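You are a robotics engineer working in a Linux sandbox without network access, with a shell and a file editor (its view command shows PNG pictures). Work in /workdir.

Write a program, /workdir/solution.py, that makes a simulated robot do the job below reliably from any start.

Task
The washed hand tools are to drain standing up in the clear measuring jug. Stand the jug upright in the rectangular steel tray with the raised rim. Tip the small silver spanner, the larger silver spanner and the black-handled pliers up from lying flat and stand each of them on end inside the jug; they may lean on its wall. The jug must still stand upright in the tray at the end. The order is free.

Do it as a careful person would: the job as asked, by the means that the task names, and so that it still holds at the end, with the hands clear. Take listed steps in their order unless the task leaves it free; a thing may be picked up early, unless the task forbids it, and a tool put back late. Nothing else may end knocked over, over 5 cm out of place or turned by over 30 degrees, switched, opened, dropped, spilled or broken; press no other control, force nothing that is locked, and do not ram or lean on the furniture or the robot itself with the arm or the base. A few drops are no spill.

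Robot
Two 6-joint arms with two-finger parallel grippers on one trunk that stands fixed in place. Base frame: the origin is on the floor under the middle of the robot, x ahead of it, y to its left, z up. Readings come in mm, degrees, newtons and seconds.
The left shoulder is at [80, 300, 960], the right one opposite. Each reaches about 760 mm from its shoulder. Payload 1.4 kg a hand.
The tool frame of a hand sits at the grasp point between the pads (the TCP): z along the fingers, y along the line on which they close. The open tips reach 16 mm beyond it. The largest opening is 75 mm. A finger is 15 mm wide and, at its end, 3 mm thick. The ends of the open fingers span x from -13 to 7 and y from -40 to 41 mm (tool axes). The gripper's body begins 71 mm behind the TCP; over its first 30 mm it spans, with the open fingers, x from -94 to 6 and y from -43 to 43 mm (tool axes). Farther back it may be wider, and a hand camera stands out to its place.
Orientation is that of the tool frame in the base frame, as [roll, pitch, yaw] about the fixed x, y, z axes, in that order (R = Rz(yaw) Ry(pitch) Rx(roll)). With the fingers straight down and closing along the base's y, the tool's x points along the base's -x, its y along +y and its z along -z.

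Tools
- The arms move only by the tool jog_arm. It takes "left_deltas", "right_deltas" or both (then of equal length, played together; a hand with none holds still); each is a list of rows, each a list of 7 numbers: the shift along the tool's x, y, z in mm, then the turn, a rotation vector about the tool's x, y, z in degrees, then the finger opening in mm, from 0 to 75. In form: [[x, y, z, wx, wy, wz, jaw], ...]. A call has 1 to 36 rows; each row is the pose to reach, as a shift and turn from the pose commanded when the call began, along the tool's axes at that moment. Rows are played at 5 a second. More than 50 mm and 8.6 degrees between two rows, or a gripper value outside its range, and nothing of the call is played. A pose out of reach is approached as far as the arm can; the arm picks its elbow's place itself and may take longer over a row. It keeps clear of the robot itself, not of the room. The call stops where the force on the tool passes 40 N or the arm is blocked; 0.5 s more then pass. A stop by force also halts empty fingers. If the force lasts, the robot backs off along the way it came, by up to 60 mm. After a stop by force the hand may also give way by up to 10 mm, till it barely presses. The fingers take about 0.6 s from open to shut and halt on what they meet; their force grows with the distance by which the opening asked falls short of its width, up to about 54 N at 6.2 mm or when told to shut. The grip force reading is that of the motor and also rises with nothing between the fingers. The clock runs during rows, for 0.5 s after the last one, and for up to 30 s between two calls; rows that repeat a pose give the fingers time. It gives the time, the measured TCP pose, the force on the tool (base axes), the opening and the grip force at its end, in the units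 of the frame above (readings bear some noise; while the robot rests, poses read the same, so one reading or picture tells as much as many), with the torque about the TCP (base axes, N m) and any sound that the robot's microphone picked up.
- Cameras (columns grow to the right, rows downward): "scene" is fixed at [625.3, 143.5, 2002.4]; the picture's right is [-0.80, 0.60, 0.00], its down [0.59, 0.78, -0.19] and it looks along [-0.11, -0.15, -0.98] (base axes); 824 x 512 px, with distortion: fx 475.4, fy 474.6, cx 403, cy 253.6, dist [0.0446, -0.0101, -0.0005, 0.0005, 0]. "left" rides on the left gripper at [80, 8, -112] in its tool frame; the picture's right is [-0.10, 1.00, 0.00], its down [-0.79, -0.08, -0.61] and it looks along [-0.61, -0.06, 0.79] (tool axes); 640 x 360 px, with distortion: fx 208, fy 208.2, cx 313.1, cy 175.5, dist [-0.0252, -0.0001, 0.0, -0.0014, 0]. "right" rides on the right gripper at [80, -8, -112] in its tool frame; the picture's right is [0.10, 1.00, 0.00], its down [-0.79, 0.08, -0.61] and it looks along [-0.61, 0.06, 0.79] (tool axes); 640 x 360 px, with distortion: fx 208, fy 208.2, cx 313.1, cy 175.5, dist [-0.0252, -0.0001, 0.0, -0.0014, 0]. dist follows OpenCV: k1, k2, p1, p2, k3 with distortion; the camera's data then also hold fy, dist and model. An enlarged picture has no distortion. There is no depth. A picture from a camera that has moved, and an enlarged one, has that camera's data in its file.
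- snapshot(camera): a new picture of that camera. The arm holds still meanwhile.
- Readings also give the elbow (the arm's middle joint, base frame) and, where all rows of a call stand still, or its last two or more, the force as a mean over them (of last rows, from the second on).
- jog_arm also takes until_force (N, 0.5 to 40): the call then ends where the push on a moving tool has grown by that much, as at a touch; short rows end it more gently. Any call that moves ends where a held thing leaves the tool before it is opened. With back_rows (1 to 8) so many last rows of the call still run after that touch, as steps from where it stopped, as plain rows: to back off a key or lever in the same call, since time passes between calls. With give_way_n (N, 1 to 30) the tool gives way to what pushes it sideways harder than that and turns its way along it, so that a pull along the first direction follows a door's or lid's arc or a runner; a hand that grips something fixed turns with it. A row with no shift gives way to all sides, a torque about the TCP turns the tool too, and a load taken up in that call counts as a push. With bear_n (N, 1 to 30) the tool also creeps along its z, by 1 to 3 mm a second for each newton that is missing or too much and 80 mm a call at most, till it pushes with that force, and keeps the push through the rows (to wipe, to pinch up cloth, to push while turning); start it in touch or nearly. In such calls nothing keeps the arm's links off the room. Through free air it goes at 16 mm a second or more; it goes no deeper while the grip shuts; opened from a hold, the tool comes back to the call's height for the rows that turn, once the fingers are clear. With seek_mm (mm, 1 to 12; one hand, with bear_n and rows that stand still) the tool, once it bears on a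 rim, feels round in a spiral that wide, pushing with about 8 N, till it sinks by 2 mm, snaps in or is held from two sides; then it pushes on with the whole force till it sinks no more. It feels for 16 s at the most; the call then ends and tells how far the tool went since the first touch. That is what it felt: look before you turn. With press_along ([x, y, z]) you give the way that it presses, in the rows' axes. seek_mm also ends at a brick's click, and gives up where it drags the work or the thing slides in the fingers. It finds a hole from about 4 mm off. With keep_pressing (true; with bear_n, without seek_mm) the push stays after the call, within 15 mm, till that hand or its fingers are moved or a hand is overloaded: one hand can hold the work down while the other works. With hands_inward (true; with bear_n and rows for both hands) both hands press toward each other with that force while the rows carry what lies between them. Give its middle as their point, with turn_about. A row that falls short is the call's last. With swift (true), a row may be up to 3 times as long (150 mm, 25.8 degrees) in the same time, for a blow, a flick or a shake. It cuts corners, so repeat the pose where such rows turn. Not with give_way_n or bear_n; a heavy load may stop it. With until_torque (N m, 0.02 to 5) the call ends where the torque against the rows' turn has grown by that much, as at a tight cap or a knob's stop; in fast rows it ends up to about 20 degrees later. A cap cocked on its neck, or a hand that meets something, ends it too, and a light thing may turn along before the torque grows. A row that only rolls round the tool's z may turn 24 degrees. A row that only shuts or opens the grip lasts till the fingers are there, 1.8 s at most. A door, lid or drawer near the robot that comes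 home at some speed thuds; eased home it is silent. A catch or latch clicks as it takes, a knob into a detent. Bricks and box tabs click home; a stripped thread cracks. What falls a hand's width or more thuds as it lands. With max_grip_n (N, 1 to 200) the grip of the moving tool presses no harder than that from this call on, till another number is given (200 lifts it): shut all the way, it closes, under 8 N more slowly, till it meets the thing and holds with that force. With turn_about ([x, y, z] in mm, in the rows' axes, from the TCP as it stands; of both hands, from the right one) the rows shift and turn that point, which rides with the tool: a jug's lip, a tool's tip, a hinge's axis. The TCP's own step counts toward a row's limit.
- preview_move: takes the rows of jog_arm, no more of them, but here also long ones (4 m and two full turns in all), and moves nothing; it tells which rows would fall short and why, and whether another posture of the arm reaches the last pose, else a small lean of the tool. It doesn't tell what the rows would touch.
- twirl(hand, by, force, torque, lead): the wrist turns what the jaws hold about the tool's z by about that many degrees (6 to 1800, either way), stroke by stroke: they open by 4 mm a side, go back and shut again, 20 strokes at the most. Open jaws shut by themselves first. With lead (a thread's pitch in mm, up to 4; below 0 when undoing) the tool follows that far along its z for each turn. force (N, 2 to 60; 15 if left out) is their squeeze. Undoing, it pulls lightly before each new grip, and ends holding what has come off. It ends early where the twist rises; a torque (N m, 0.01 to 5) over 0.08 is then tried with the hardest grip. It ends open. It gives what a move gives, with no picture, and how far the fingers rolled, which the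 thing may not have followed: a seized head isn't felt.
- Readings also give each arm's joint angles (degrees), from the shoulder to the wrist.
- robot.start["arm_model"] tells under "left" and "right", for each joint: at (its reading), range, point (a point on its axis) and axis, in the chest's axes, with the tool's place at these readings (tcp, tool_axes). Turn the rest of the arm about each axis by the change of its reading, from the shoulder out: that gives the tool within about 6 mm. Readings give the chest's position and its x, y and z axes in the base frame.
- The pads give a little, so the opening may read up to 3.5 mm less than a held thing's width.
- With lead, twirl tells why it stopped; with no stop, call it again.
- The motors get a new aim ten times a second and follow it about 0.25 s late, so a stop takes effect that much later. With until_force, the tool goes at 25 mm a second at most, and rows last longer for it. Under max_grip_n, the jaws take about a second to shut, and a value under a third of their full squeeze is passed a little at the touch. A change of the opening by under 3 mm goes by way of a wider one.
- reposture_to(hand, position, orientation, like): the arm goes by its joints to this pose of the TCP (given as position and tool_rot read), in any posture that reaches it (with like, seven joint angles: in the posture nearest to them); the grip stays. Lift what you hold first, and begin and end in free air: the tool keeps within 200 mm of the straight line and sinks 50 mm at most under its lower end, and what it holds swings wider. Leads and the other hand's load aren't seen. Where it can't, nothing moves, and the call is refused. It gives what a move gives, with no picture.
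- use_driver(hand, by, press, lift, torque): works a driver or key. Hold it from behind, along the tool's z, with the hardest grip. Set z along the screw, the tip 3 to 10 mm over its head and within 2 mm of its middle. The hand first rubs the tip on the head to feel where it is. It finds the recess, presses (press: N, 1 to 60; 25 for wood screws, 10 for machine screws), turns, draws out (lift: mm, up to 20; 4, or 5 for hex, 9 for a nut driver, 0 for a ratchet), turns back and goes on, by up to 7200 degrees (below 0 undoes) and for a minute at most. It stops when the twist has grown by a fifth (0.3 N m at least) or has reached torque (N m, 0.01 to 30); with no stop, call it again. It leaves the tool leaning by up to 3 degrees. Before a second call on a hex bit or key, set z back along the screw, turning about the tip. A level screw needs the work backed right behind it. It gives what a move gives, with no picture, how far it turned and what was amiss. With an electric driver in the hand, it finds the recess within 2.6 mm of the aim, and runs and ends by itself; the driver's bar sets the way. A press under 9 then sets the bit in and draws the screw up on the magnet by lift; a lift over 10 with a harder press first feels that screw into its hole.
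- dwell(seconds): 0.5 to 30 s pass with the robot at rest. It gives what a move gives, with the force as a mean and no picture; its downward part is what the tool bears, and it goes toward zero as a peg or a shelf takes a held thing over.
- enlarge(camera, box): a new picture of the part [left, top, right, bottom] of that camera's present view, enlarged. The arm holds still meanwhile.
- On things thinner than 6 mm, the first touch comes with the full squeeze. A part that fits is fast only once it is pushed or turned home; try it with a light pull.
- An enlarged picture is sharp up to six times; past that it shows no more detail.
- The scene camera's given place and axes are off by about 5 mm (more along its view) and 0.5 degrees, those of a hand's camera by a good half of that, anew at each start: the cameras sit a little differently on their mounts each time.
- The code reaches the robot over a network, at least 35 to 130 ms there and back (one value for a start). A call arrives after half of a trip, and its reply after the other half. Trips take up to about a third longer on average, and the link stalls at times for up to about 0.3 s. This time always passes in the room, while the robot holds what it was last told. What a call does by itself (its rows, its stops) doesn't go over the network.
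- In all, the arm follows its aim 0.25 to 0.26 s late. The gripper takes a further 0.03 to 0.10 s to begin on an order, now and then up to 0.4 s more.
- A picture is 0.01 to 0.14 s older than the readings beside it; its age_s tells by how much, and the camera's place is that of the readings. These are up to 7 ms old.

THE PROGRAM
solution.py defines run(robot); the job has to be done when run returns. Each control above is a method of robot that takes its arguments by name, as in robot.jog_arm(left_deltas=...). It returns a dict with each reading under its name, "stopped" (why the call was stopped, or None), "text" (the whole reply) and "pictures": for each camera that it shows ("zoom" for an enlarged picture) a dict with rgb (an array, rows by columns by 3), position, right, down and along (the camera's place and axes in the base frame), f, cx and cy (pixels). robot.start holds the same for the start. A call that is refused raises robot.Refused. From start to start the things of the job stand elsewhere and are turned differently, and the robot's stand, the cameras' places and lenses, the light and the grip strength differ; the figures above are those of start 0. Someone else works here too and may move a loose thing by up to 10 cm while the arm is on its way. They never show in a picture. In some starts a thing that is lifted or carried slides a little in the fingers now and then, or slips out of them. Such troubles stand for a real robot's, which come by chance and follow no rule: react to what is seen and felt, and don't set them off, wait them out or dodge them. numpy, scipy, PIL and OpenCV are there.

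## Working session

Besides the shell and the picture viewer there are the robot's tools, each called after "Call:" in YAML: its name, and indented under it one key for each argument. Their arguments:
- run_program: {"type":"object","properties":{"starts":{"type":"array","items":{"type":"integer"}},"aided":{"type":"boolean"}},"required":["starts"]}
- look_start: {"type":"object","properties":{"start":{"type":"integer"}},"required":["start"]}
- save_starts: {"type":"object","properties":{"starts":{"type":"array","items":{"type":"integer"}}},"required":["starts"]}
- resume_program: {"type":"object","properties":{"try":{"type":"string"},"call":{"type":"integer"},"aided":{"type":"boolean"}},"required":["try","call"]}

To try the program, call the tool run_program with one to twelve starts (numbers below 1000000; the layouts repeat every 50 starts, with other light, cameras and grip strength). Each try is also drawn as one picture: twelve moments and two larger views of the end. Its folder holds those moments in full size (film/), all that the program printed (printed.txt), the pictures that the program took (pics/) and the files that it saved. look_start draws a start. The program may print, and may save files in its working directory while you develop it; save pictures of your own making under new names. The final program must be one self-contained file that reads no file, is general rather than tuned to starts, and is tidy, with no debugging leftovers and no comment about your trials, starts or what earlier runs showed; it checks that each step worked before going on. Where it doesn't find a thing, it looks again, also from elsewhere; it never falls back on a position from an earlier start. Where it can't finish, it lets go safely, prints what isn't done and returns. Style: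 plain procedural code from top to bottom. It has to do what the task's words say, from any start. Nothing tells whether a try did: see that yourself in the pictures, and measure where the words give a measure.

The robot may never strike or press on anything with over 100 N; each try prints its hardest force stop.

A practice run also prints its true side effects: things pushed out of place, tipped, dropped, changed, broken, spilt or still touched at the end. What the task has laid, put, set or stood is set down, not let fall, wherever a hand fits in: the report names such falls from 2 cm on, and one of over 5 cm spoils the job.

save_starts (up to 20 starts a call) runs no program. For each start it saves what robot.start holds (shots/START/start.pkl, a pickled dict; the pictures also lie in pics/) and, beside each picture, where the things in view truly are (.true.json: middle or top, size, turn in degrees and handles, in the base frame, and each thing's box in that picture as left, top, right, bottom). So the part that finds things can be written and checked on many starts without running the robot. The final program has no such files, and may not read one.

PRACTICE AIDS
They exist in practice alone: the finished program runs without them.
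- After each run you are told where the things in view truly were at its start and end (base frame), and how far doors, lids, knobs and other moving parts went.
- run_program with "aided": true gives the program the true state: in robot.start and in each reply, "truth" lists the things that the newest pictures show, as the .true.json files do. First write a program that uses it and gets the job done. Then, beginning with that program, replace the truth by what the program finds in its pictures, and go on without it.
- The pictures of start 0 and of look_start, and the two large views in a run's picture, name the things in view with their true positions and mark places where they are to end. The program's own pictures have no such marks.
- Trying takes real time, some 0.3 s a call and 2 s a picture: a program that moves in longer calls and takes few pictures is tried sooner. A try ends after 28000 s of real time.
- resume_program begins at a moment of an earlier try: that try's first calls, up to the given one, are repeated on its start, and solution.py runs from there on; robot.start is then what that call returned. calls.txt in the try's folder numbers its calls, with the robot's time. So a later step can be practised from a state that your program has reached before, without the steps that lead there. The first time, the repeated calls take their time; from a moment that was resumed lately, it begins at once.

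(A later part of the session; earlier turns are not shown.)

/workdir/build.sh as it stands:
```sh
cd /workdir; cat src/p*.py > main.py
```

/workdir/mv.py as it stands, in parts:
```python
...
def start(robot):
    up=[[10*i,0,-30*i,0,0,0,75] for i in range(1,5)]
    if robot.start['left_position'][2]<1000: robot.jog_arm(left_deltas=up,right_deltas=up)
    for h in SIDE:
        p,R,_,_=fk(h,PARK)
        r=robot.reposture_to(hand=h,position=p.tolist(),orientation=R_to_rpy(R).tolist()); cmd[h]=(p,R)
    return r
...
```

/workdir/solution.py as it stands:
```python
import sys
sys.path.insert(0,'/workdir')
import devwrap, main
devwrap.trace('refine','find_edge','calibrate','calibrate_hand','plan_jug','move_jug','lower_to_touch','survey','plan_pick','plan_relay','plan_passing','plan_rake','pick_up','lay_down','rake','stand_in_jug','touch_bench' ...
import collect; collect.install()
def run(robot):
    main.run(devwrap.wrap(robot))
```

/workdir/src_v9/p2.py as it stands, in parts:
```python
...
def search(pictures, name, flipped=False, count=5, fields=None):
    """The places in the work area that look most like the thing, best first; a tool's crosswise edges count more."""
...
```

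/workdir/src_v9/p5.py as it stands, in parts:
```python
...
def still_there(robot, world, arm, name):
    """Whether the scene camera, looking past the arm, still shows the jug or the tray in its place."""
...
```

```bash
cd /workdir; cat src/p5.py
```

```text
# ---------------------------------------------------------------- looking at the bench

LEAST_FIT = {"tray": 0.6, "jug": 0.44, "large spanner": 0.54, "small spanner": 0.56, "pliers": 0.5}
IN_TRAY_FAINTNESS = 0.68
LEAST_CROSSWISE_FIT = {"large spanner": 0.42, "small spanner": 0.42, "pliers": 0.19}


def zoom(robot, world, point, width):
    """An enlarged scene picture round a point, about so many mm wide."""
    scene = world["scene"]
    size = np.array(scene["rgb"].shape[1::-1], float)
    half = size / 2 * min(1, width * scene["f"] / ((point - scene["position"]) @ scene["along"]) / size[0])
    middle = np.clip(project(scene, point), half, size - half)
    return robot.enlarge(camera="scene", box=[int(v) for v in (*(middle - half), *(middle + half))])["pictures"]["zoom"]


def zoom_on(robot, world, name, place):
    height = JUG_HEIGHT / 2 if name == "jug" else 0
    return zoom(robot, world, on_bench(place)[0] + height * UP, {"tray": 480, "jug": 400}.get(name, 330))


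def hand_picture(robot, arm):
    """A new picture of the hand's camera, with the camera given in the tool frame."""
    hand = arm["hand"]
    picture = robot.snapshot(camera=hand)["pictures"][hand]
    return hand_view(picture, hand, read_joints(arm), grip_width(arm))


def viewpoint(world, arm, target, roll):
    """A pose above the height of the jug from which the hand's camera looks at the target."""
    heading = azimuth(target - arm_base(arm["hand"]))
    for distance in (190, 230, 270, 320, 380):
        for pitch in range(165, 110, -5):
            R = rot_z(heading - 0.2 * roll) @ rot_y(pitch) @ rot_z(roll)
            pose = target - R @ [25, 0, distance], R
            if slack(arm, pose) > 4 and open_space(world, apply(pose, hand_points(75)), BENCH + JUG_HEIGHT, TOOLS) > 25:
                return pose
    return None


def views_of(robot, world, arm, targets):
    """Hand camera pictures of these (point, roll) pairs."""
    views = []
    for target, roll in targets:
        pose = viewpoint(world, arm, target, roll)
        if pose is not None and travel(robot, world, arm, pose, floor=BENCH + JUG_HEIGHT, opening=75):
            views.append(hand_picture(robot, arm))
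    park(robot, world, arm)
    return views


def least_fit(world, name):
    """The fit at which a thing counts as found; tools standing in the jug hide some of its edges."""
    return LEAST_FIT[name] * (1 - 0.08 * len(world["standing"]) if name == "jug" else 1)


def fits_in_tray(world, place):
    """Whether the jug, at this place, stands inside the tray's rim."""
    if "tray" not in world["things"]:
        return False
    middle = apply(inverse(on_bench(world["things"]["tray"]["place"])), on_bench(place)[0])
    return bool((np.abs(middle[:2]) < TRAY_HALF - JUG_BASE - 12).all())


def impossible(world, name, place, flipped):
    """Whether a thing here would be off the bench or in another thing, or the filled jug far from the tray."""
    if world["edge seen"] and place[0] < world["edge"] - 5:
        return True
    things, points = world["things"], apply(on_bench(place), shape_of(name, flipped)[0][::8])
    if name == "jug" and world["standing"] and "tray" in things:
        return np.linalg.norm(place[:2] - things["tray"]["place"][:2]) > 150
    if name not in TOOLS:
        return False
    if "jug" in things and np.linalg.norm(points[:, :2] - things["jug"]["place"][:2], axis=1).min() < JUG_BASE - 12:
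        return True
    others = [other for other in TOOLS if other != name and other in things]
    return np.mean([clearance(world, point[None], others) < 3 for point in points]) > 0.5


def has_ends(picture, name, place, flipped):
    """Whether a tool's crosswise edges show too; any long straight thing would match the others."""
    points, tangents, weights = shape_of(name, flipped)
    fits = (match(picture, (scale * points, tangents, weights * tangents[:, 1] ** 2), on_bench(place), 1)
            for scale in np.linspace(0.98, 1.02, 5))
    return name not in TOOLS or max(fits) > LEAST_CROSSWISE_FIT[name]


def best_find(world, name, pictures, closer_look, fields):
    """The thing where the pictures suggest it and a closer look bears it out, or None.

    The clear jug may be faint against the bright tray, but nothing else there resembles it. A place counts for less
    once a hand has neither seen nor felt the thing there.
    """
    faces = (False, True) if name in TOOLS else (False,)
    guesses = [(score, place, flipped) for flipped in faces
               for score, place in search(pictures, name, flipped, 12, fields)]
    guesses = sorted((g for g in guesses if not impossible(world, name, *g[1:])), key=lambda g: -g[0])
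    best = None
    for score, place, flipped in guesses[:10]:
        least = least_fit(world, name) * (IN_TRAY_FAINTNESS if name == "jug" and fits_in_tray(world, place) else 1)
        if score > 0.5 * least and (best is None or score > best["fit"] - 0.22):
            picture = closer_look(place)
            fit, place = refine(picture, name, place, flipped)
            fit -= 0.1 * sum(np.linalg.norm((place - empty)[:2]) < 30 for empty in world["empty places"])
            if fit > (best["fit"] if best else least) and has_ends(picture, name, place, flipped):
                best = {"place": place, "flipped": flipped, "fit": fit, "doubts": 0}
    return best


def find_edge(world, tiles):
    """Notes the bench's front edge: the last long line across the view in front of the middles of the things."""
    front = min(thing["place"][0] for thing in world["things"].values())
    field = plan_field(tiles, BENCH).real
    middle = len(field) // 2
    lines = -np.median(field[middle - 200:middle + 200].reshape(8, 50, -1).mean(1), axis=0)
    xs = AREA[0, 0] + CELL * np.arange(len(lines))
    lines[xs > front] = 0
    peaks = (lines > max(0.15, 0.35 * lines.max())) & (lines >= np.roll(lines, 1)) & (lines >= np.roll(lines, -1))
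    world["edge"], world["edge seen"] = (float(xs[peaks].max()), True) if peaks.any() else (front - 30, False)


def missing(world):
    return [name for name in LEAST_FIT if name not in world["things"] and name not in world["standing"]]


def find_again(picture, name, thing):
    """How well and where a thing fits round its last place; one that fits there as before needs no wider search."""
    finds = [refine(picture, name, thing["place"], thing["flipped"])]
    if finds[0][0] < thing["fit"] - 0.06 or np.abs(finds[0][1] - thing["place"]).max() > 2:
        finds += [refine(picture, name, thing["place"], thing["flipped"], reach, draws)
                  for reach, draws in (((5, 5, 4), 300), ((16, 16, 12), 2500))]
    return max(finds, key=lambda found: found[0])


def survey(robot, world):
    """Brings the places of the things up to date from the scene camera; drops those not seen."""
    things, tiles, fields = world["things"], [], {}
    for name, thing in list(things.items()):
        fit, place = find_again(zoom_on(robot, world, name, thing["place"]), name, thing)
        unmoved = np.abs(place - thing["place"]).max() < 2
        if fit > (0.75 if unmoved else 1) * max(least_fit(world, name), thing["fit"] - 0.1 if name in TOOLS else 0):
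            thing.update(place=place, doubts=thing["doubts"] if unmoved else 0)
        else:
            del things[name]
    for name in missing(world):
        tiles = tiles or [zoom(robot, world, np.array([560, y, BENCH]), 820) for y in (-400, -130, 130, 400)]
        found = best_find(world, name, tiles, lambda place: zoom_on(robot, world, name, place), fields)
        if found:
            things[name] = found
            if not world["edge seen"]:
                find_edge(world, tiles)


def jug_mask(picture, place):
    body = np.vstack([arc(0, 0, JUG_BASE, 0), arc(0, 0, JUG_RIM, JUG_HEIGHT)])
    return covered(picture, [apply(on_bench(place), body)])


def look_around(robot, world, arms):
    """Looks through the hands' cameras for the things that the scene camera does not show."""
    if not missing(world):
        return
    spots, pictures = [(110, 440), (240, 380), (110, 260), (240, 190), (90, 40), (230, 10)], []
    for hand, arm in arms.items():
        targets = [(np.array([world["edge"] + x, SIDE[hand] * y, BENCH]), 0) for x, y in spots]
        pictures += [moved_picture(view, true_pose(arm, view["q"])) for view in views_of(robot, world, arm, targets)]
    if world["standing"] and "jug" in world["things"]:
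        for picture in pictures:
            picture["hidden"] |= jug_mask(picture, world["things"]["jug"]["place"])
    for name in missing(world):
        finds = [best_find(world, name, [picture], lambda place: picture, {}) for picture in pictures]
        if any(finds):
            world["things"][name] = max(filter(None, finds), key=lambda found: found["fit"])


def calibrate_hand(robot, world, arm):
    """Calibrates a hand on the tray and the tools, with other views again where the fit is poor."""
    side = SIDE[arm["hand"]]
    for rolls in ((-80, 0, 80), (-50, 30, 100), (-100, -25, 55)):
        if "tray" not in world["things"]:
            break
        before = {name: thing["place"] for name, thing in world["things"].items() if name != "jug"}
        targets = [(on_bench(before["tray"])[0], roll) for roll in rolls]
        spanners = [on_bench(before[name])[0] for name in TOOLS[:2] if name in before]
        targets += [(point, roll) for point, roll in zip(spanners, (95, -95)) if point[1] * side > 0]
        views = views_of(robot, world, arm, targets)
        survey(robot, world)
        still = {name: thing for name, thing in world["things"].items()
                 if name in before and np.linalg.norm(thing["place"][:2] - before[name][:2]) < 8}
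        if "tray" in still and len(views) >= 2 and calibrate(arm, views, still)[1] > 0.3:
            return True
    return False


def doubted_before(thing):
    """Notes a doubt about a thing's place; True where an earlier doubt has proved groundless."""
    thing["doubts"] += 1
    return thing["doubts"] > 1


def still_there(robot, world, arm, name):
    """Whether the scene camera, looking past the arm, still shows the jug or the tray in its place."""
    thing, pose = world["things"][name], hand_pose(arm)
    wrist = apply(pose, -TCP) + arc(0, 0, 60, 0)
    elbow = np.array(arm["reply"][arm["hand"] + "_elbow"]) + arc(0, 0, 60, 0)
    bodies = [apply(pose, body) for body in (*gripper_bodies(arm["jaw"]), MOTORS, CAMERA)]
    picture = zoom_on(robot, world, name, thing["place"])
    picture.update({"hidden": covered(picture, bodies + [np.vstack([wrist, elbow, bodies[3]])]), "least seen": 0.3})
    fit = refine(picture, name, thing["place"], reach=(1, 1, 1))[0]
    return fit > 0.55 * least_fit(world, name) or doubted_before(thing)


def seen_from_hand(robot, arm, name, thing, pose):
    """How well the hand's camera finds a lying tool, and the pose at it as a steep enough view corrects it."""
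    picture, shape = placed_picture(robot, arm), shape_of(name, thing["flipped"])

    def varied(x):
        return shifted(on_bench(thing["place"] + x[:3]), x[3] * UP)

    x, fit = best_fit(lambda x, spread: match(picture, shape, varied(x), spread), (6, 6, 1.5, 7), (4, 2, 1), 900)
    seen = chain(varied(x), chain(inverse(on_bench(thing["place"])), pose))
    sight = unit(apply(seen, [0, 0, 16]) - picture["position"])
    return fit, shifted(seen, -x[3] * sight / sight[2]) if sight[2] < -0.8 else pose


def side_viewpoint(world, arm, heading, keep_off):
    """A pose from which the hand's camera looks over the jug, square to a heading and away from a point; or None."""
    jug = on_bench(world["things"]["jug"]["place"])[0]
    for aside in (0, 15, -15, 30, -30, 45, -45):
        for distance in (360, 410, 320):
            for pitch, roll in ((pitch, roll) for roll in (0, 15, -15, 30, -30) for pitch in (125, 135, 115, 145)):
                R = rot_z(heading - 90 * SIDE[arm["hand"]] + aside) @ rot_y(pitch) @ rot_z(roll)
                pose = jug - R @ [45, -200 * R[2, 1], distance], R
                points = apply(pose, hand_points(75))
                apart = min(np.linalg.norm((points - point)[:, :2], axis=1).min() for point in (keep_off, MAST))
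                if apart > 180 and slack(arm, pose) > 4 and open_space(world, points, BENCH + 80, all_but()) > 40:
                    return pose
    return None


def placed_picture(robot, arm):
    """A new picture of the hand's camera, with the camera given in the base frame."""
    return moved_picture(hand_picture(robot, arm), hand_pose(arm))


def novelty(empty, picture, usable):
    """How surely each pixel shows something that the same camera's empty view does not, from 0 to 1."""
    old, new = (cv2.GaussianBlur(np.log(p["rgb"].astype(np.float32) + 12), (0, 0), 0.7) for p in (empty, picture))
    for _ in range(3):
        slopes, change = np.stack(np.gradient((old + new).mean(2) / 2)[::-1], -1), (new - old).mean(2)
        still = usable & (np.abs(change) < 0.3)
        creep = np.linalg.lstsq(slopes[still], -change[still], rcond=None)[0]
        old = cv2.warpAffine(old, np.c_[np.eye(2), creep], old.shape[1::-1], flags=cv2.INTER_CUBIC,
                             borderMode=cv2.BORDER_REPLICATE)
    change = new - old - np.median((new - old)[usable], axis=0)
    size = np.maximum(np.abs(change.mean(2)), 1.5 * np.ptp(change, axis=2))
    texture = cv2.GaussianBlur(np.hypot(*np.gradient(old.mean(2))), (0, 0), 1.5)
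    return size ** 2 / (size ** 2 + (0.08 + 2.5 * texture) ** 2)


def hanging_grip(empty, picture, arm, name, thing, grip):
    """How well two side views, without and with the held tool, show it; and the grip as the tool has turned."""
    hand, lying, pivot = hand_pose(arm), inverse(grip["pose"]), np.array([0, 0, 14.0])
    hidden = picture["hidden"] | covered(picture, [apply(hand, body) for body in (*gripper_bodies(10), MOTORS, CAMERA)])
    nearby = covered(picture, [hand[0] + 170 * np.vstack([np.eye(3), -np.eye(3)])]) & ~hidden
    if not nearby.any():
        return 0.0, grip
    new = novelty(empty, picture, nearby) * ~hidden
    narrow = {spread: cv2.GaussianBlur(new, (0, 0), spread) - cv2.GaussianBlur(new, (0, 0), 8) for spread in (2, 0.8)}
    points = shape_of(name, thing["flipped"])[0][::2]
    points = points[np.linalg.norm(apply(lying, points) - pivot, axis=1) > 25]

    def turned(x):
        R = rot_y(-x[0]) @ turn((grip["roll"] + x[1]) * lying[1][:, 0])
        return chain((pivot - R @ pivot, R), lying)

    def score(x, spread):
        seen = apply(chain(hand, turned(x)), points) + x[2] * picture["right"] + x[3] * picture["down"]
        return map_coordinates(narrow[spread], project(picture, seen)[:, ::-1].T, order=1).mean()

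    x, fit = best_fit(score, (16, 4, 6, 4), (2, 0.8), 3000, 0.004)
    return fit, {**grip, "pose": inverse(turned(x))}


def newly_lying(robot, world, name, before, after):
    """The tool where it lies flat in the second of two pictures but not in the first, or None."""
    found = best_find(world, name, [after], lambda place: zoom_on(robot, world, name, place), {})
    if found and refine(before, name, found["place"], found["flipped"])[0] < 0.65 * found["fit"]:
        return found
    return None


def change_in_jug(before, after, place):
    """The area of the jug, in square mm, that looks different in two pictures of the same view."""
    changed = np.abs(cv2.GaussianBlur(log_grey(after) - log_grey(before), (0, 0), 2)) > 0.15
    pixel = np.linalg.norm(on_bench(place)[0] - before["position"]) / before["f"]
    return (changed & jug_mask(before, place)).sum() * pixel ** 2
```

```bash
cd /workdir; sh build.sh; cp main.py solution.py; cp main.py keep/solution_v9.py; python -m pyflakes solution.py 2>&1 | head; grep -n "truth\|open(\|pickle" solution.py
```

```text
python3.13: No module named pyflakes
```

Call:
run_program:
  starts: [35,36,37,38,39]
  aided: false

```text
start 35: the program ran to its end; ended at 645 s after 453 calls; force stops 0; side effects: none; picture: runs/052_start35/film.png
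truly, at the start (base frame, mm): measuring jug middle [557.0, -274.0, 972.0], turned -39.0 degrees; drying tray top [512.0, 13.0, 901.0], turned -93.0 degrees; spanner middle [390.0, 276.0, 903.0], turned 110.0 degrees; oil jug top [546.0, -265.0, 904.0], turned -39.0 degrees; spanner middle [480.0, 300.0, 904.0], turned -90.0 degrees; circlip pliers middle [576.0, 283.0, 905.0], turned 80.0 degrees; pliers handle middle [602.0, 259.0, 906.0], turned to -0.0 degrees (shut 0.0, open 14.0); steel tongs middle [466.0, -686.0, 908.0], turned -90.0 degrees; drying tray middle [512.0, 13.0, 909.0], turned -93.0 degrees; spanners drawer middle [510.0, -350.0, 740.0], slid to 0.0 (shut 0.0, open 400.0)
truly, at the end (base frame, mm): measuring jug middle [526.0, -2.0, 976.0], turned -43.0 degrees; drying tray top [512.0, 13.0, 901.0], turned -93.0 degrees; spanner middle [550.0, 1.0, 977.0], turned -17.0 degrees; oil jug top [515.0, 8.0, 908.0], turned -43.0 degrees; spanner middle [522.0, -30.0, 993.0], turned -102.0 degrees; circlip pliers middle [518.0, 1.0, 986.0], turned 172.0 degrees; steel tongs middle [466.0, -686.0, 908.0], turned -90.0 degrees; inspection cover middle [450.0, 710.0, 904.0], turned -90.0 degrees
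truly, parts that move: pliers handle turns from 0 (shut) to 14 (open) degrees: -0 at the start, -0 to -0 on the way, 0 at the end; spanners drawer slides from 0 (shut) to 400 (open) mm: 0 at the start, 0 to 0 on the way, 0 at the end; bolted input shaft turns from 0 (shut) to 360 (open) degrees: 0 at the start, 0 to 0 on the way, 0 at the end; bolt shank slides from 0 (shut) to 63 (open) mm: 0 at the start, 0 to 0 on the way, 0 at the end; inner mounting bolt turns from 0 (shut) to 14283 (open) degrees: 0 at the start, 0 to 0 on the way, 0 at the end; bolt shank slides from 0 (shut) to 42 (open) mm: 0 at the start, 0 to 0 on the way, 0 at the end; outer mounting bolt turns from 0 (shut) to 9474 (open) degrees: 0 at the start, 0 to 0 on the way, 0 at the end
Looking again: the jug is no longer where it was seen.
Looking again: the jug is no longer where it was seen.
The jug stands in the tray with all three tools in it.

start 36: the program ran to its end; ended at 534 s after 339 calls; force stops 0; side effects: none; picture: runs/052_start36/film.png
truly, at the start (base frame, mm): measuring jug middle [507.0, -307.0, 972.0], turned -56.0 degrees; drying tray top [496.0, -2.0, 901.0], turned 38.0 degrees; spanner middle [445.0, 434.0, 903.0], turned 129.0 degrees; oil jug top [499.0, -295.0, 904.0], turned -56.0 degrees; spanner middle [516.0, 253.0, 904.0], turned 71.0 degrees; circlip pliers middle [600.0, 350.0, 905.0], turned -90.0 degrees; pliers handle middle [570.0, 369.0, 906.0], turned to -0.0 degrees (shut 0.0, open 14.0); steel tongs middle [516.0, -636.0, 908.0], turned -90.0 degrees; spanners drawer middle [560.0, -300.0, 740.0], slid to 0.0 (shut 0.0, open 400.0); drying tray middle [496.0, -2.0, 909.0], turned 38.0 degrees; bearings drawer middle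 [560.0, -300.0, 624.0], slid to 0.0 (shut 0.0, open 400.0); steel parts dish middle [730.0, -480.0, 921.0], turned -90.0 degrees
truly, at the end (base frame, mm): measuring jug middle [500.0, -22.0, 976.0], turned -48.0 degrees; drying tray top [496.0, -2.0, 901.0], turned 38.0 degrees; spanner middle [521.0, -20.0, 976.0], turned -9.0 degrees; spanner middle [476.0, -48.0, 993.0], turned 55.0 degrees; circlip pliers middle [489.0, -25.0, 987.0], turned 168.0 degrees; steel tongs middle [516.0, -636.0, 908.0], turned -90.0 degrees; inspection cover middle [500.0, 760.0, 904.0], turned -90.0 degrees
truly, parts that move: pliers handle turns from 0 (shut) to 14 (open) degrees: -0 at the start, -0 to 1 on the way, 0 at the end; spanners drawer slides from 0 (shut) to 400 (open) mm: 0 at the start, 0 to 0 on the way, 0 at the end; bearings drawer slides from 0 (shut) to 400 (open) mm: 0 at the start, 0 to 0 on the way, 0 at the end; bolted input shaft turns from 0 (shut) to 360 (open) degrees: 0 at the start, 0 to 0 on the way, 0 at the end; heater dial turns from 0 (shut) to 90 (open) degrees: 0 at the start, 0 to 0 on the way, 0 at the end; bolt shank slides from 0 (shut) to 63 (open) mm: 0 at the start, 0 to 0 on the way, 0 at the end; inner mounting bolt turns from 0 (shut) to 14283 (open) degrees: 0 at the start, 0 to 0 on the way, 0 at the end
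Looking again: the fingers missed the jug's wall.
Looking again: the fingers missed the jug's wall.
Looking again: the fingers missed the jug's wall.
Looking again: the fingers missed the jug's wall.
Looking again: the jug slipped out of the fingers.
The jug stands in the tray with all three tools in it.

start 37: the program ran to its end; ended at 490 s after 326 calls; force stops 0; side effects: none; picture: runs/052_start37/film.png
truly, at the start (base frame, mm): measuring jug middle [600.0, -168.0, 972.0], turned -52.0 degrees; drying tray top [495.0, 199.0, 901.0], turned 19.0 degrees; spanner middle [428.0, 517.0, 903.0], turned 161.0 degrees; oil jug top [591.0, -156.0, 904.0], turned -52.0 degrees; spanner middle [470.0, 383.0, 904.0], turned 166.0 degrees; circlip pliers middle [612.0, 470.0, 905.0], turned -7.0 degrees; drying tray middle [495.0, 199.0, 909.0], turned 19.0 degrees; spanners drawer middle [560.0, -250.0, 740.0], slid to 0.0 (shut 0.0, open 400.0); steel tongs middle [516.0, -586.0, 908.0], turned -90.0 degrees; pliers handle middle [590.0, 442.0, 906.0], turned to -0.0 degrees (shut 0.0, open 14.0); bearings drawer middle [560.0, -250.0, 624.0], slid to 0.0 (shut 0.0, open 400.0); neutral switch middle [739.0, 204.0, 910.0], turned -135.0 degrees; steel parts dish middle [730.0, -430.0, 921.0], turned -90.0 degrees; washer middle [740.0, 162.0, 901.0], turned -90.0 degrees
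truly, at the end (base frame, mm): measuring jug middle [501.0, 173.0, 976.0], turned -20.0 degrees; drying tray top [495.0, 199.0, 901.0], turned 19.0 degrees; spanner middle [518.0, 189.0, 976.0], turned 31.0 degrees; spanner middle [494.0, 137.0, 994.0], turned -65.0 degrees; circlip pliers middle [493.0, 169.0, 987.0], turned -164.0 degrees; steel tongs middle [516.0, -586.0, 908.0], turned -90.0 degrees
truly, parts that move: spanners drawer slides from 0 (shut) to 400 (open) mm: 0 at the start, 0 to 0 on the way, 0 at the end; pliers handle turns from 0 (shut) to 14 (open) degrees: -0 at the start, -0 to 2.4 on the way, -0 at the end; bearings drawer slides from 0 (shut) to 400 (open) mm: 0 at the start, 0 to 0 on the way, 0 at the end; bolted input shaft turns from 0 (shut) to 360 (open) degrees: 0 at the start, 0 to 0 on the way, 0 at the end; bolt shank slides from 0 (shut) to 63 (open) mm: 0 at the start, 0 to 0 on the way, 0 at the end; heater dial turns from 0 (shut) to 90 (open) degrees: 0 at the start, 0 to 0 on the way, 0 at the end; inner mounting bolt turns from 0 (shut) to 14283 (open) degrees: 0 at the start, 0 to 0 on the way, 0 at the end
Looking again: the pliers did not show under the hand.
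The jug stands in the tray with all three tools in it.

start 38: the program ran to its end; ended at 630 s after 395 calls; force stops 0; side effects: none; picture: runs/052_start38/film.png
truly, at the start (base frame, mm): measuring jug middle [566.0, -268.0, 972.0], turned 107.0 degrees; drying tray top [493.0, 59.0, 901.0], turned 9.0 degrees; spanner middle [417.0, 309.0, 903.0], turned -127.0 degrees; oil jug top [570.0, -282.0, 904.0], turned 107.0 degrees; spanner middle [519.0, 293.0, 904.0], turned -93.0 degrees; circlip pliers middle [611.0, 338.0, 905.0], turned 78.0 degrees; spanners drawer middle [560.0, -350.0, 740.0], slid to 0.0 (shut 0.0, open 400.0); drying tray middle [493.0, 59.0, 909.0], turned 9.0 degrees; pliers handle middle [637.0, 314.0, 906.0], turned to -0.0 degrees (shut 0.0, open 14.0); bearings drawer middle [560.0, -350.0, 624.0], slid to 0.0 (shut 0.0, open 400.0); steel tongs middle [516.0, -686.0, 908.0], turned -90.0 degrees
truly, at the end (base frame, mm): measuring jug middle [510.0, 70.0, 976.0], turned 70.0 degrees; drying tray top [493.0, 59.0, 901.0], turned 9.0 degrees; spanner middle [536.0, 68.0, 976.0], turned 9.0 degrees; oil jug top [505.0, 56.0, 908.0], turned 70.0 degrees; spanner middle [516.0, 50.0, 985.0], turned -42.0 degrees; circlip pliers middle [508.0, 52.0, 988.0], turned -160.0 degrees; inspection cover middle [500.0, 710.0, 904.0], turned -90.0 degrees; steel tongs middle [516.0, -686.0, 908.0], turned -90.0 degrees
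truly, parts that move: spanners drawer slides from 0 (shut) to 400 (open) mm: 0 at the start, 0 to 0 on the way, 0 at the end; pliers handle turns from 0 (shut) to 14 (open) degrees: -0 at the start, -0 to 2 on the way, 2 at the end; bearings drawer slides from 0 (shut) to 400 (open) mm: 0 at the start, 0 to 0 on the way, 0 at the end; bolted input shaft turns from 0 (shut) to 360 (open) degrees: 0 at the start, 0 to 0 on the way, 0 at the end; bolt shank slides from 0 (shut) to 42 (open) mm: 0 at the start, 0 to 0 on the way, 0 at the end; hosed input shaft turns from 0 (shut) to 360 (open) degrees: -0 at the start, -0 to -0 on the way, -0 at the end; inner mounting bolt turns from 0 (shut) to 14283 (open) degrees: 0 at the start, 0 to 0 on the way, 0 at the end; bolt shank slides from 0 (shut) to 63 (open) mm: 0 at the start, 0 to 0 on the way, 0 at the end
Looking again: the large spanner slipped out of the fingers.
Looking again: the large spanner slipped out of the fingers.
Looking again: the fingers missed the large spanner.
The jug stands in the tray with all three tools in it.

start 39: the program ran to its end; ended at 410 s after 255 calls; force stops 0; side effects: none; picture: runs/052_start39/film.png
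truly, at the start (base frame, mm): measuring jug middle [468.0, -175.0, 972.0], turned 0.0 degrees; drying tray top [481.0, 104.0, 901.0], turned 40.0 degrees; spanner middle [369.0, 464.0, 903.0], turned -103.0 degrees; oil jug top [453.0, -175.0, 904.0], turned 0.0 degrees; spanner middle [454.0, 361.0, 904.0], turned 93.0 degrees; circlip pliers middle [563.0, 451.0, 905.0], turned 72.0 degrees; steel tongs middle [466.0, -586.0, 908.0], turned -90.0 degrees; drying tray middle [481.0, 104.0, 909.0], turned 40.0 degrees; pliers handle middle [586.0, 424.0, 906.0], turned to -0.0 degrees (shut 0.0, open 14.0); neutral switch middle [689.0, 204.0, 910.0], turned -135.0 degrees; heater dial middle [555.0, -718.0, 936.0], turned to 0.0 degrees (shut 0.0, open 90.0); breather middle [692.0, 183.0, 907.0], turned 37.0 degrees; pump drive gear middle [711.0, 254.0, 907.0], turned -96.0 degrees; washer middle [690.0, 162.0, 901.0], turned -90.0 degrees; pump ring gear middle [716.0, 254.0, 907.0], turned -95.0 degrees; spanners drawer middle [510.0, -250.0, 740.0], slid to 0.0 (shut 0.0, open 400.0)
truly, at the end (base frame, mm): measuring jug middle [481.0, 98.0, 976.0], turned 2.0 degrees; drying tray top [481.0, 104.0, 901.0], turned 40.0 degrees; spanner middle [498.0, 107.0, 977.0], turned 13.0 degrees; oil jug top [466.0, 98.0, 908.0], turned 2.0 degrees; spanner middle [445.0, 80.0, 988.0], turned -2.0 degrees; circlip pliers middle [477.0, 85.0, 988.0], turned -144.0 degrees; steel tongs middle [466.0, -586.0, 908.0], turned -90.0 degrees
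truly, parts that move: pliers handle turns from 0 (shut) to 14 (open) degrees: -0 at the start, -0 to -0 on the way, 0 at the end; heater dial turns from 0 (shut) to 90 (open) degrees: 0 at the start, 0 to 0 on the way, 0 at the end; spanners drawer slides from 0 (shut) to 400 (open) mm: 0 at the start, 0 to 0 on the way, 0 at the end; bolted input shaft turns from 0 (shut) to 360 (open) degrees: 0 at the start, 0 to 0 on the way, 0 at the end; bolt shank slides from 0 (shut) to 42 (open) mm: 0 at the start, 0 to 0 on the way, 0 at the end; bearings drawer slides from 0 (shut) to 400 (open) mm: 0 at the start, 0 to 0 on the way, 0 at the end; inner mounting bolt turns from 0 (shut) to 14283 (open) degrees: 0 at the start, 0 to 0 on the way, 0 at the end; bolt shank slides from 0 (shut) to 63 (open) mm: 0 at the start, 0 to 0 on the way, 0 at the end
The jug stands in the tray with all three tools in it.
```

View /workdir/runs/052_start36/film.png

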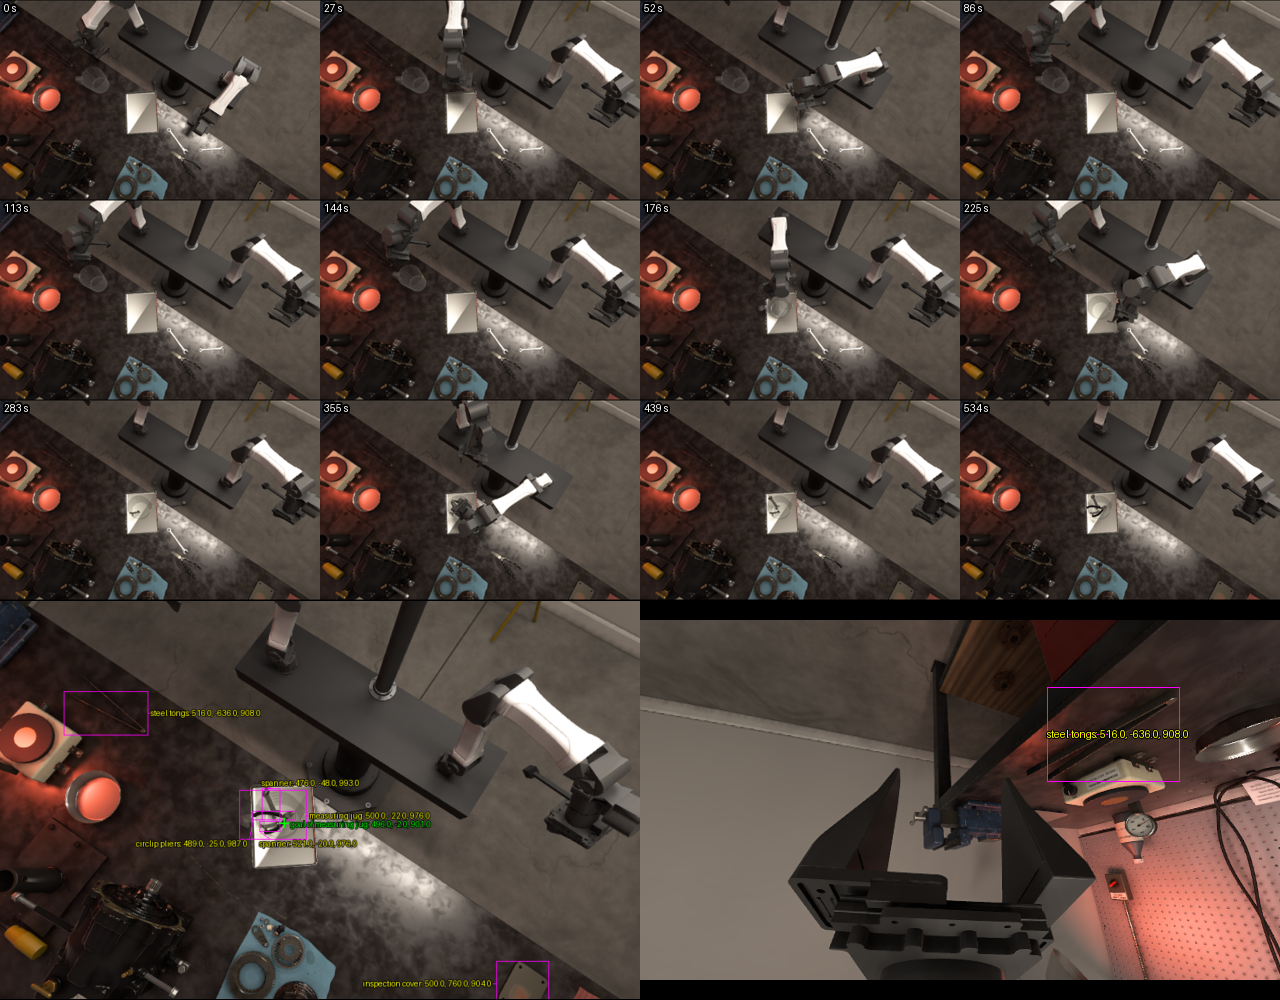

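```bash
cd /workdir; ls runs/052_start36 runs/052_start36/pics | head -100; sed -n 1,140p runs/052_start36/calls.txt | cut -c1-220
```

```text
runs/052_start36:
calls.txt
film
film.png
pics
printed.txt
solution.py

runs/052_start36/pics:
000_left.json
000_left.png
000_right.json
000_right.png
000_scene.json
000_scene.png
006_zoom.json
006_zoom.png
007_zoom.json
007_zoom.png
008_zoom.json
008_zoom.png
009_zoom.json
009_zoom.png
010_zoom.json
010_zoom.png
011_zoom.json
011_zoom.png
012_zoom.json
012_zoom.png
013_zoom.json
013_zoom.png
014_zoom.json
014_zoom.png
019_right.json
019_right.png
022_right.json
022_right.png
025_right.json
025_right.png
029_zoom.json
029_zoom.png
030_zoom.json
030_zoom.png
031_zoom.json
031_zoom.png
032_zoom.json
032_zoom.png
033_zoom.json
033_zoom.png
036_left.json
036_left.png
039_left.json
039_left.png
042_left.json
042_left.png
044_left.json
044_left.png
048_left.json
048_left.png
052_zoom.json
052_zoom.png
053_zoom.json
053_zoom.png
054_zoom.json
054_zoom.png
055_zoom.json
055_zoom.png
056_zoom.json
056_zoom.png
059_zoom.json
059_zoom.png
068_zoom.json
068_zoom.png
069_zoom.json
069_zoom.png
070_zoom.json
070_zoom.png
071_zoom.json
071_zoom.png
072_zoom.json
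072_zoom.png
075_zoom.json
075_zoom.png
083_zoom.json
083_zoom.png
084_zoom.json
084_zoom.png
085_zoom.json
085_zoom.png
087_zoom.json
087_zoom.png
088_zoom.json
088_zoom.png
090_zoom.json
090_zoom.png
099_zoom.json
099_zoom.png
100_zoom.json
100_zoom.png
101_zoom.json
1 1.4 s jog_arm
2 2.7 s reposture_to
3 4.2 s jog_arm
4 5.8 s reposture_to
5 5.9 s enlarge
6 6.1 s enlarge
7 6.2 s enlarge
8 6.4 s enlarge
9 7.1 s enlarge
10 8.5 s enlarge
11 9.4 s enlarge
12 10.6 s enlarge
13 11.8 s enlarge
14 17.8 s jog_arm
15 21.8 s jog_arm
16 21.9 s snapshot
17 27.0 s jog_arm
18 27.2 s snapshot
19 32.3 s jog_arm
20 32.4 s snapshot
21 38.1 s jog_arm
22 38.9 s reposture_to
23 39.0 s enlarge
24 39.2 s enlarge
25 39.4 s enlarge
26 39.6 s enlarge
27 39.8 s enlarge
28 47.2 s jog_arm
29 47.3 s snapshot
30 52.4 s jog_arm
31 52.5 s snapshot
32 57.6 s jog_arm
33 57.7 s snapshot
34 61.4 s jog_arm
35 61.5 s snapshot
36 67.5 s jog_arm
37 72.1 s jog_arm
38 72.3 s snapshot
39 76.3 s jog_arm
40 77.2 s reposture_to
41 77.3 s enlarge
42 77.5 s enlarge
43 77.7 s enlarge
44 77.9 s enlarge
45 78.1 s enlarge
46 85.8 s jog_arm
47 86.0 s enlarge
48 88.7 s jog_arm
49 90.0 s jog_arm
50 91.0 s jog_arm
51 93.7 s jog_arm
52 97.9 s jog_arm
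53 98.8 s reposture_to
54 98.9 s enlarge
55 99.1 s enlarge
56 99.9 s enlarge
57 100.1 s enlarge
58 100.3 s enlarge
59 105.2 s jog_arm
60 105.4 s enlarge
61 108.1 s jog_arm
62 109.3 s jog_arm
63 110.4 s jog_arm
64 113.0 s jog_arm
65 117.3 s jog_arm
66 118.1 s reposture_to
67 118.3 s enlarge
68 118.5 s enlarge
69 119.3 s enlarge
70 119.5 s enlarge
71 119.7 s enlarge
72 124.5 s jog_arm
73 124.7 s enlarge
74 127.4 s jog_arm
75 128.6 s jog_arm
76 129.7 s jog_arm
77 132.3 s jog_arm
78 136.6 s jog_arm
79 137.5 s reposture_to
80 137.6 s enlarge
81 137.8 s enlarge
82 138.7 s enlarge
83 138.8 s enlarge
84 139.1 s enlarge
85 144.0 s jog_arm
86 144.1 s enlarge
87 146.8 s jog_arm
88 148.1 s jog_arm
89 149.1 s jog_arm
90 151.8 s jog_arm
91 156.0 s jog_arm
92 157.1 s reposture_to
93 157.2 s enlarge
94 157.4 s enlarge
95 158.1 s enlarge
96 158.3 s enlarge
97 158.5 s enlarge
98 163.4 s jog_arm
99 163.5 s enlarge
100 166.2 s jog_arm
101 167.9 s jog_arm
102 170.4 s jog_arm
103 171.2 s jog_arm
104 176.3 s jog_arm
105 177.4 s jog_arm
106 180.0 s jog_arm
107 186.1 s jog_arm
108 186.9 s reposture_to
109 187.0 s enlarge
110 187.2 s enlarge
111 188.1 s enlarge
112 188.3 s enlarge
113 188.5 s enlarge
114 188.7 s enlarge
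115 188.8 s enlarge
116 189.0 s enlarge
117 189.1 s enlarge
118 190.0 s enlarge
119 190.7 s enlarge
120 196.8 s jog_arm
121 198.9 s jog_arm
122 200.0 s dwell
123 200.1 s snapshot
124 204.8 s jog_arm
125 204.9 s snapshot
126 207.5 s jog_arm
127 208.3 s jog_arm
128 209.2 s jog_arm
129 210.0 s jog_arm
130 210.8 s jog_arm
131 211.7 s jog_arm
132 212.5 s jog_arm
133 213.3 s jog_arm
134 214.2 s jog_arm
135 215.4 s jog_arm
136 218.3 s jog_arm
137 225.4 s jog_arm
138 229.2 s jog_arm
139 229.4 s enlarge
140 229.6 s snapshot
```

```bash
cd /workdir; python - <<'E'
import glob,re,collections
rows=[]
for f in sorted(glob.glob('runs/0[345]*/log.txt')):
    L=open(f).read().split('\n')
    for i,l in enumerate(L):
        if l.startswith('carry_jug') or (l.startswith('move_jug') and 'missed' in l):
            j=i-1; ws=[]
            while j>0 and not L[j].startswith('still_there(') or (j>0 and 'tray' in L[j][:40]):
                m=re.search(r' w([\d.-]+)/0 g([\d.]+)',L[j])
                if m: ws.append((float(m[1]),float(m[2])))
                j-=1
            ws=ws[::-1]
            if ws: rows.append((f.split('/')[1],l[:9],l.split('->')[1][:30],ws[0],min(w for w,g in ws),max(w for w,g in ws)))
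rows.sort(key=lambda r:r[4])
for r in rows[:30]: print(r)
print(len(rows)); import numpy as np
print(np.percentile([r[4] for r in rows],[0,5,10,25,50,75,100]))
# empty closings
em=[]
for f in sorted(glob.glob('runs/0*/log.txt')):
    for l in open(f):
        m=re.search(r' w([\d.-]+)/0 g([\d.]+)',l)
        if m and float(m[1])<2.6: em.append(float(m[1]))
print(collections.Counter(em).most_common())
E
cat > solution.py <<'E'
def run(robot):
    print(robot.start["right_grip_width"], robot.start["right_gripper_force"], robot.start["text"])
    r=robot.dwell(seconds=1); print(r["right_grip_width"], r["right_gripper_force"])
    r=robot.snapshot(camera="right")
    r=robot.jog_arm(right_deltas=[[0,0,-10,0,0,0,0],[0,0,-20,0,0,0,0],[0,0,-30,0,0,0,0]]); print(r["right_grip_width"], r["right_gripper_force"])
    r=robot.snapshot(camera="right")
E
```

```text
('032_start111', 'move_jug(', " the fingers missed the jug's ", (0.0, 40.9), 0.0, 0.0)
('034_start27', 'move_jug(', " the fingers missed the jug's ", (0.0, 40.6), 0.0, 0.0)
('040_start73', 'move_jug(', " the fingers missed the jug's ", (0.0, 39.1), 0.0, 0.0)
('043_start218', 'move_jug(', " the fingers missed the jug's ", (0.1, 40.9), 0.1, 0.1)
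('046_start12', 'carry_jug', ' the jug slipped out of the fi', (3.7, 55.4), 1.9, 3.9)
('034_start29', 'carry_jug', ' the jug slipped out of the fi', (7.6, 56.2), 2.0, 7.6)
('049_start12', 'carry_jug', ' the jug slipped out of the fi', (4.3, 55.8), 2.3, 4.3)
('032_start73', 'carry_jug', ' None [0.1s]', (2.9, 55.1), 2.9, 2.9)
('032_start120', 'carry_jug', ' None [0.1s]', (3.0, 52.3), 3.0, 3.0)
('049_start311', 'carry_jug', ' None [0.2s]', (3.0, 55.3), 3.0, 3.0)
('043_start214', 'carry_jug', ' None [0.1s]', (3.1, 60.3), 3.1, 3.2)
('040_start73', 'carry_jug', ' None [0.1s]', (3.2, 55.0), 3.2, 3.2)
('050_start430', 'carry_jug', ' None [0.2s]', (3.2, 53.3), 3.2, 3.2)
('032_start20', 'carry_jug', ' None [0.1s]', (3.6, 53.2), 3.3, 3.8)
('043_start204', 'carry_jug', ' None [0.1s]', (3.8, 54.0), 3.3, 3.8)
('032_start111', 'carry_jug', ' None [0.1s]', (3.6, 55.0), 3.6, 3.6)
('040_start77', 'carry_jug', ' None [0.1s]', (3.6, 52.8), 3.6, 3.6)
('046_start12', 'carry_jug', ' None [0.1s]', (4.5, 56.2), 3.7, 4.5)
('043_start205', 'carry_jug', ' None [0.1s]', (3.8, 59.6), 3.8, 4.0)
('050_start434', 'carry_jug', ' None [0.1s]', (5.1, 57.4), 3.9, 5.1)
('043_start200', 'carry_jug', ' None [0.1s]', (4.1, 54.3), 4.0, 4.1)
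('051_start407', 'carry_jug', ' None [0.1s]', (4.1, 52.8), 4.0, 4.1)
('051_start411', 'carry_jug', ' None [0.1s]', (4.0, 55.4), 4.0, 4.0)
('032_start70', 'carry_jug', ' None [0.1s]', (4.1, 53.3), 4.1, 4.1)
('034_start28', 'carry_jug', ' None [0.1s]', (4.2, 60.1), 4.1, 4.2)
('043_start216', 'carry_jug', ' None [0.1s]', (4.1, 59.7), 4.1, 4.2)
('045_start252', 'carry_jug', ' None [0.1s]', (4.2, 54.9), 4.1, 4.2)
('050_start407', 'carry_jug', ' None [0.1s]', (4.1, 53.0), 4.1, 4.1)
('034_start27', 'carry_jug', ' None [0.1s]', (4.3, 52.6), 4.2, 4.3)
('038_start27', 'carry_jug', ' None [0.1s]', (4.2, 52.8), 4.2, 4.2)
63
[ 0.    0.28  2.42  3.6   4.2   4.9  11.6 ]
[(0.0, 842), (0.2, 139), (0.3, 68), (0.1, 35), (0.6, 3), (2.3, 2), (0.4, 2), (1.6, 1), (2.1, 1), (2.5, 1), (2.0, 1), (1.9, 1)]
```

Call:
resume_program:
  try: "052_start36"
  call: 49
  aided: true

```text
start 36: the program ran to its end; ended at 93 s after 4 calls; force stops 0; side effects: oil jug is still touched; picture: runs/053_start36/film.png
truly, at the start (base frame, mm): measuring jug middle [507.0, -307.0, 972.0], turned -56.0 degrees; drying tray top [496.0, -2.0, 901.0], turned 38.0 degrees; spanner middle [445.0, 434.0, 903.0], turned 129.0 degrees; oil jug top [499.0, -295.0, 904.0], turned -56.0 degrees; spanner middle [516.0, 253.0, 904.0], turned 71.0 degrees; circlip pliers middle [600.0, 350.0, 905.0], turned -90.0 degrees; pliers handle middle [570.0, 369.0, 906.0], turned to -0.0 degrees (shut 0.0, open 14.0); steel tongs middle [516.0, -636.0, 908.0], turned -90.0 degrees; spanners drawer middle [560.0, -300.0, 740.0], slid to 0.0 (shut 0.0, open 400.0); drying tray middle [496.0, -2.0, 909.0], turned 38.0 degrees; bearings drawer middle [560.0, -300.0, 624.0], slid to 0.0 (shut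 0.0, open 400.0); steel parts dish middle [730.0, -480.0, 921.0], turned -90.0 degrees
truly, at the end (base frame, mm): measuring jug middle [478.0, -308.0, 978.0], turned -59.0 degrees; drying tray top [496.0, -2.0, 901.0], turned 38.0 degrees; spanner middle [445.0, 434.0, 903.0], turned 129.0 degrees; oil jug top [467.0, -295.0, 910.0], turned -59.0 degrees; spanner middle [516.0, 253.0, 904.0], turned 71.0 degrees; circlip pliers middle [600.0, 350.0, 905.0], turned -90.0 degrees; steel tongs middle [516.0, -636.0, 908.0], turned -90.0 degrees; spanners drawer middle [560.0, -300.0, 740.0], slid to 0.0 (shut 0.0, open 400.0); steel parts dish middle [730.0, -480.0, 921.0], turned -90.0 degrees; drying tray middle [496.0, -2.0, 909.0], turned 38.0 degrees; bolted input shaft middle [785.0, -134.0, 1112.0], turned to 0.0 degrees (shut 0.0, open 360.0); bearings drawer middle [560.0, -300.0, 624.0], slid to 0.0 (shut 0.0, open 400.0)
truly, parts that move: pliers handle turns from 0 (shut) to 14 (open) degrees: -0 at the start, -0 to -0 on the way, -0 at the end; spanners drawer slides from 0 (shut) to 400 (open) mm: 0 at the start, 0 to 0 on the way, 0 at the end; bearings drawer slides from 0 (shut) to 400 (open) mm: 0 at the start, 0 to 0 on the way, 0 at the end; bolted input shaft turns from 0 (shut) to 360 (open) degrees: 0 at the start, 0 to 0 on the way, 0 at the end
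2.5 53.0 clock: 90.0
left_position: [150.2, 547.9, 1088.2]
left_tool_rot: [-179.9, 30.1, -109.8]
left_force: [0.1, 0.5, 1.1]
left_mean force: [0.54, 0.18, 1.08]
left_moment: [-0.05, 0.0, 0.07]
left_grip_width: 75.0
left_gripper_force: 0.1
left_joint angles: [-70.1, -15.1, 0.0, 94.7, 70.3, 89.9, 0.1]
left_elbow: [44.4, 254.4, 1216.3]
right_position: [470.8, -353.0, 1048.5]
right_tool_rot: [-179.8, 44.6, 154.3]
right_force: [4.1, -0.3, 3.1]
right_mean force: [4.9, -0.13, 2.94]
right_moment: [0.05, 0.12, 0.02]
right_grip_width: 2.5
right_gripper_force: 53.0
right_joint angles: [-2.6, 3.1, 0.0, 94.1, 40.7, 106.1, 16.9]
right_elbow: [93.5, -300.5, 1221.4]
right joints allow a turn about the tool's z of: [100.0, -140.0]
chest position: [-0.1, 0.1, 959.9]
chest axes: [[1.0, 0.0, 0.0], [0.0, 1.0, 0.0], [0.0, 0.0, 1.0]]
2.5 53.4
2.5 52.3
```

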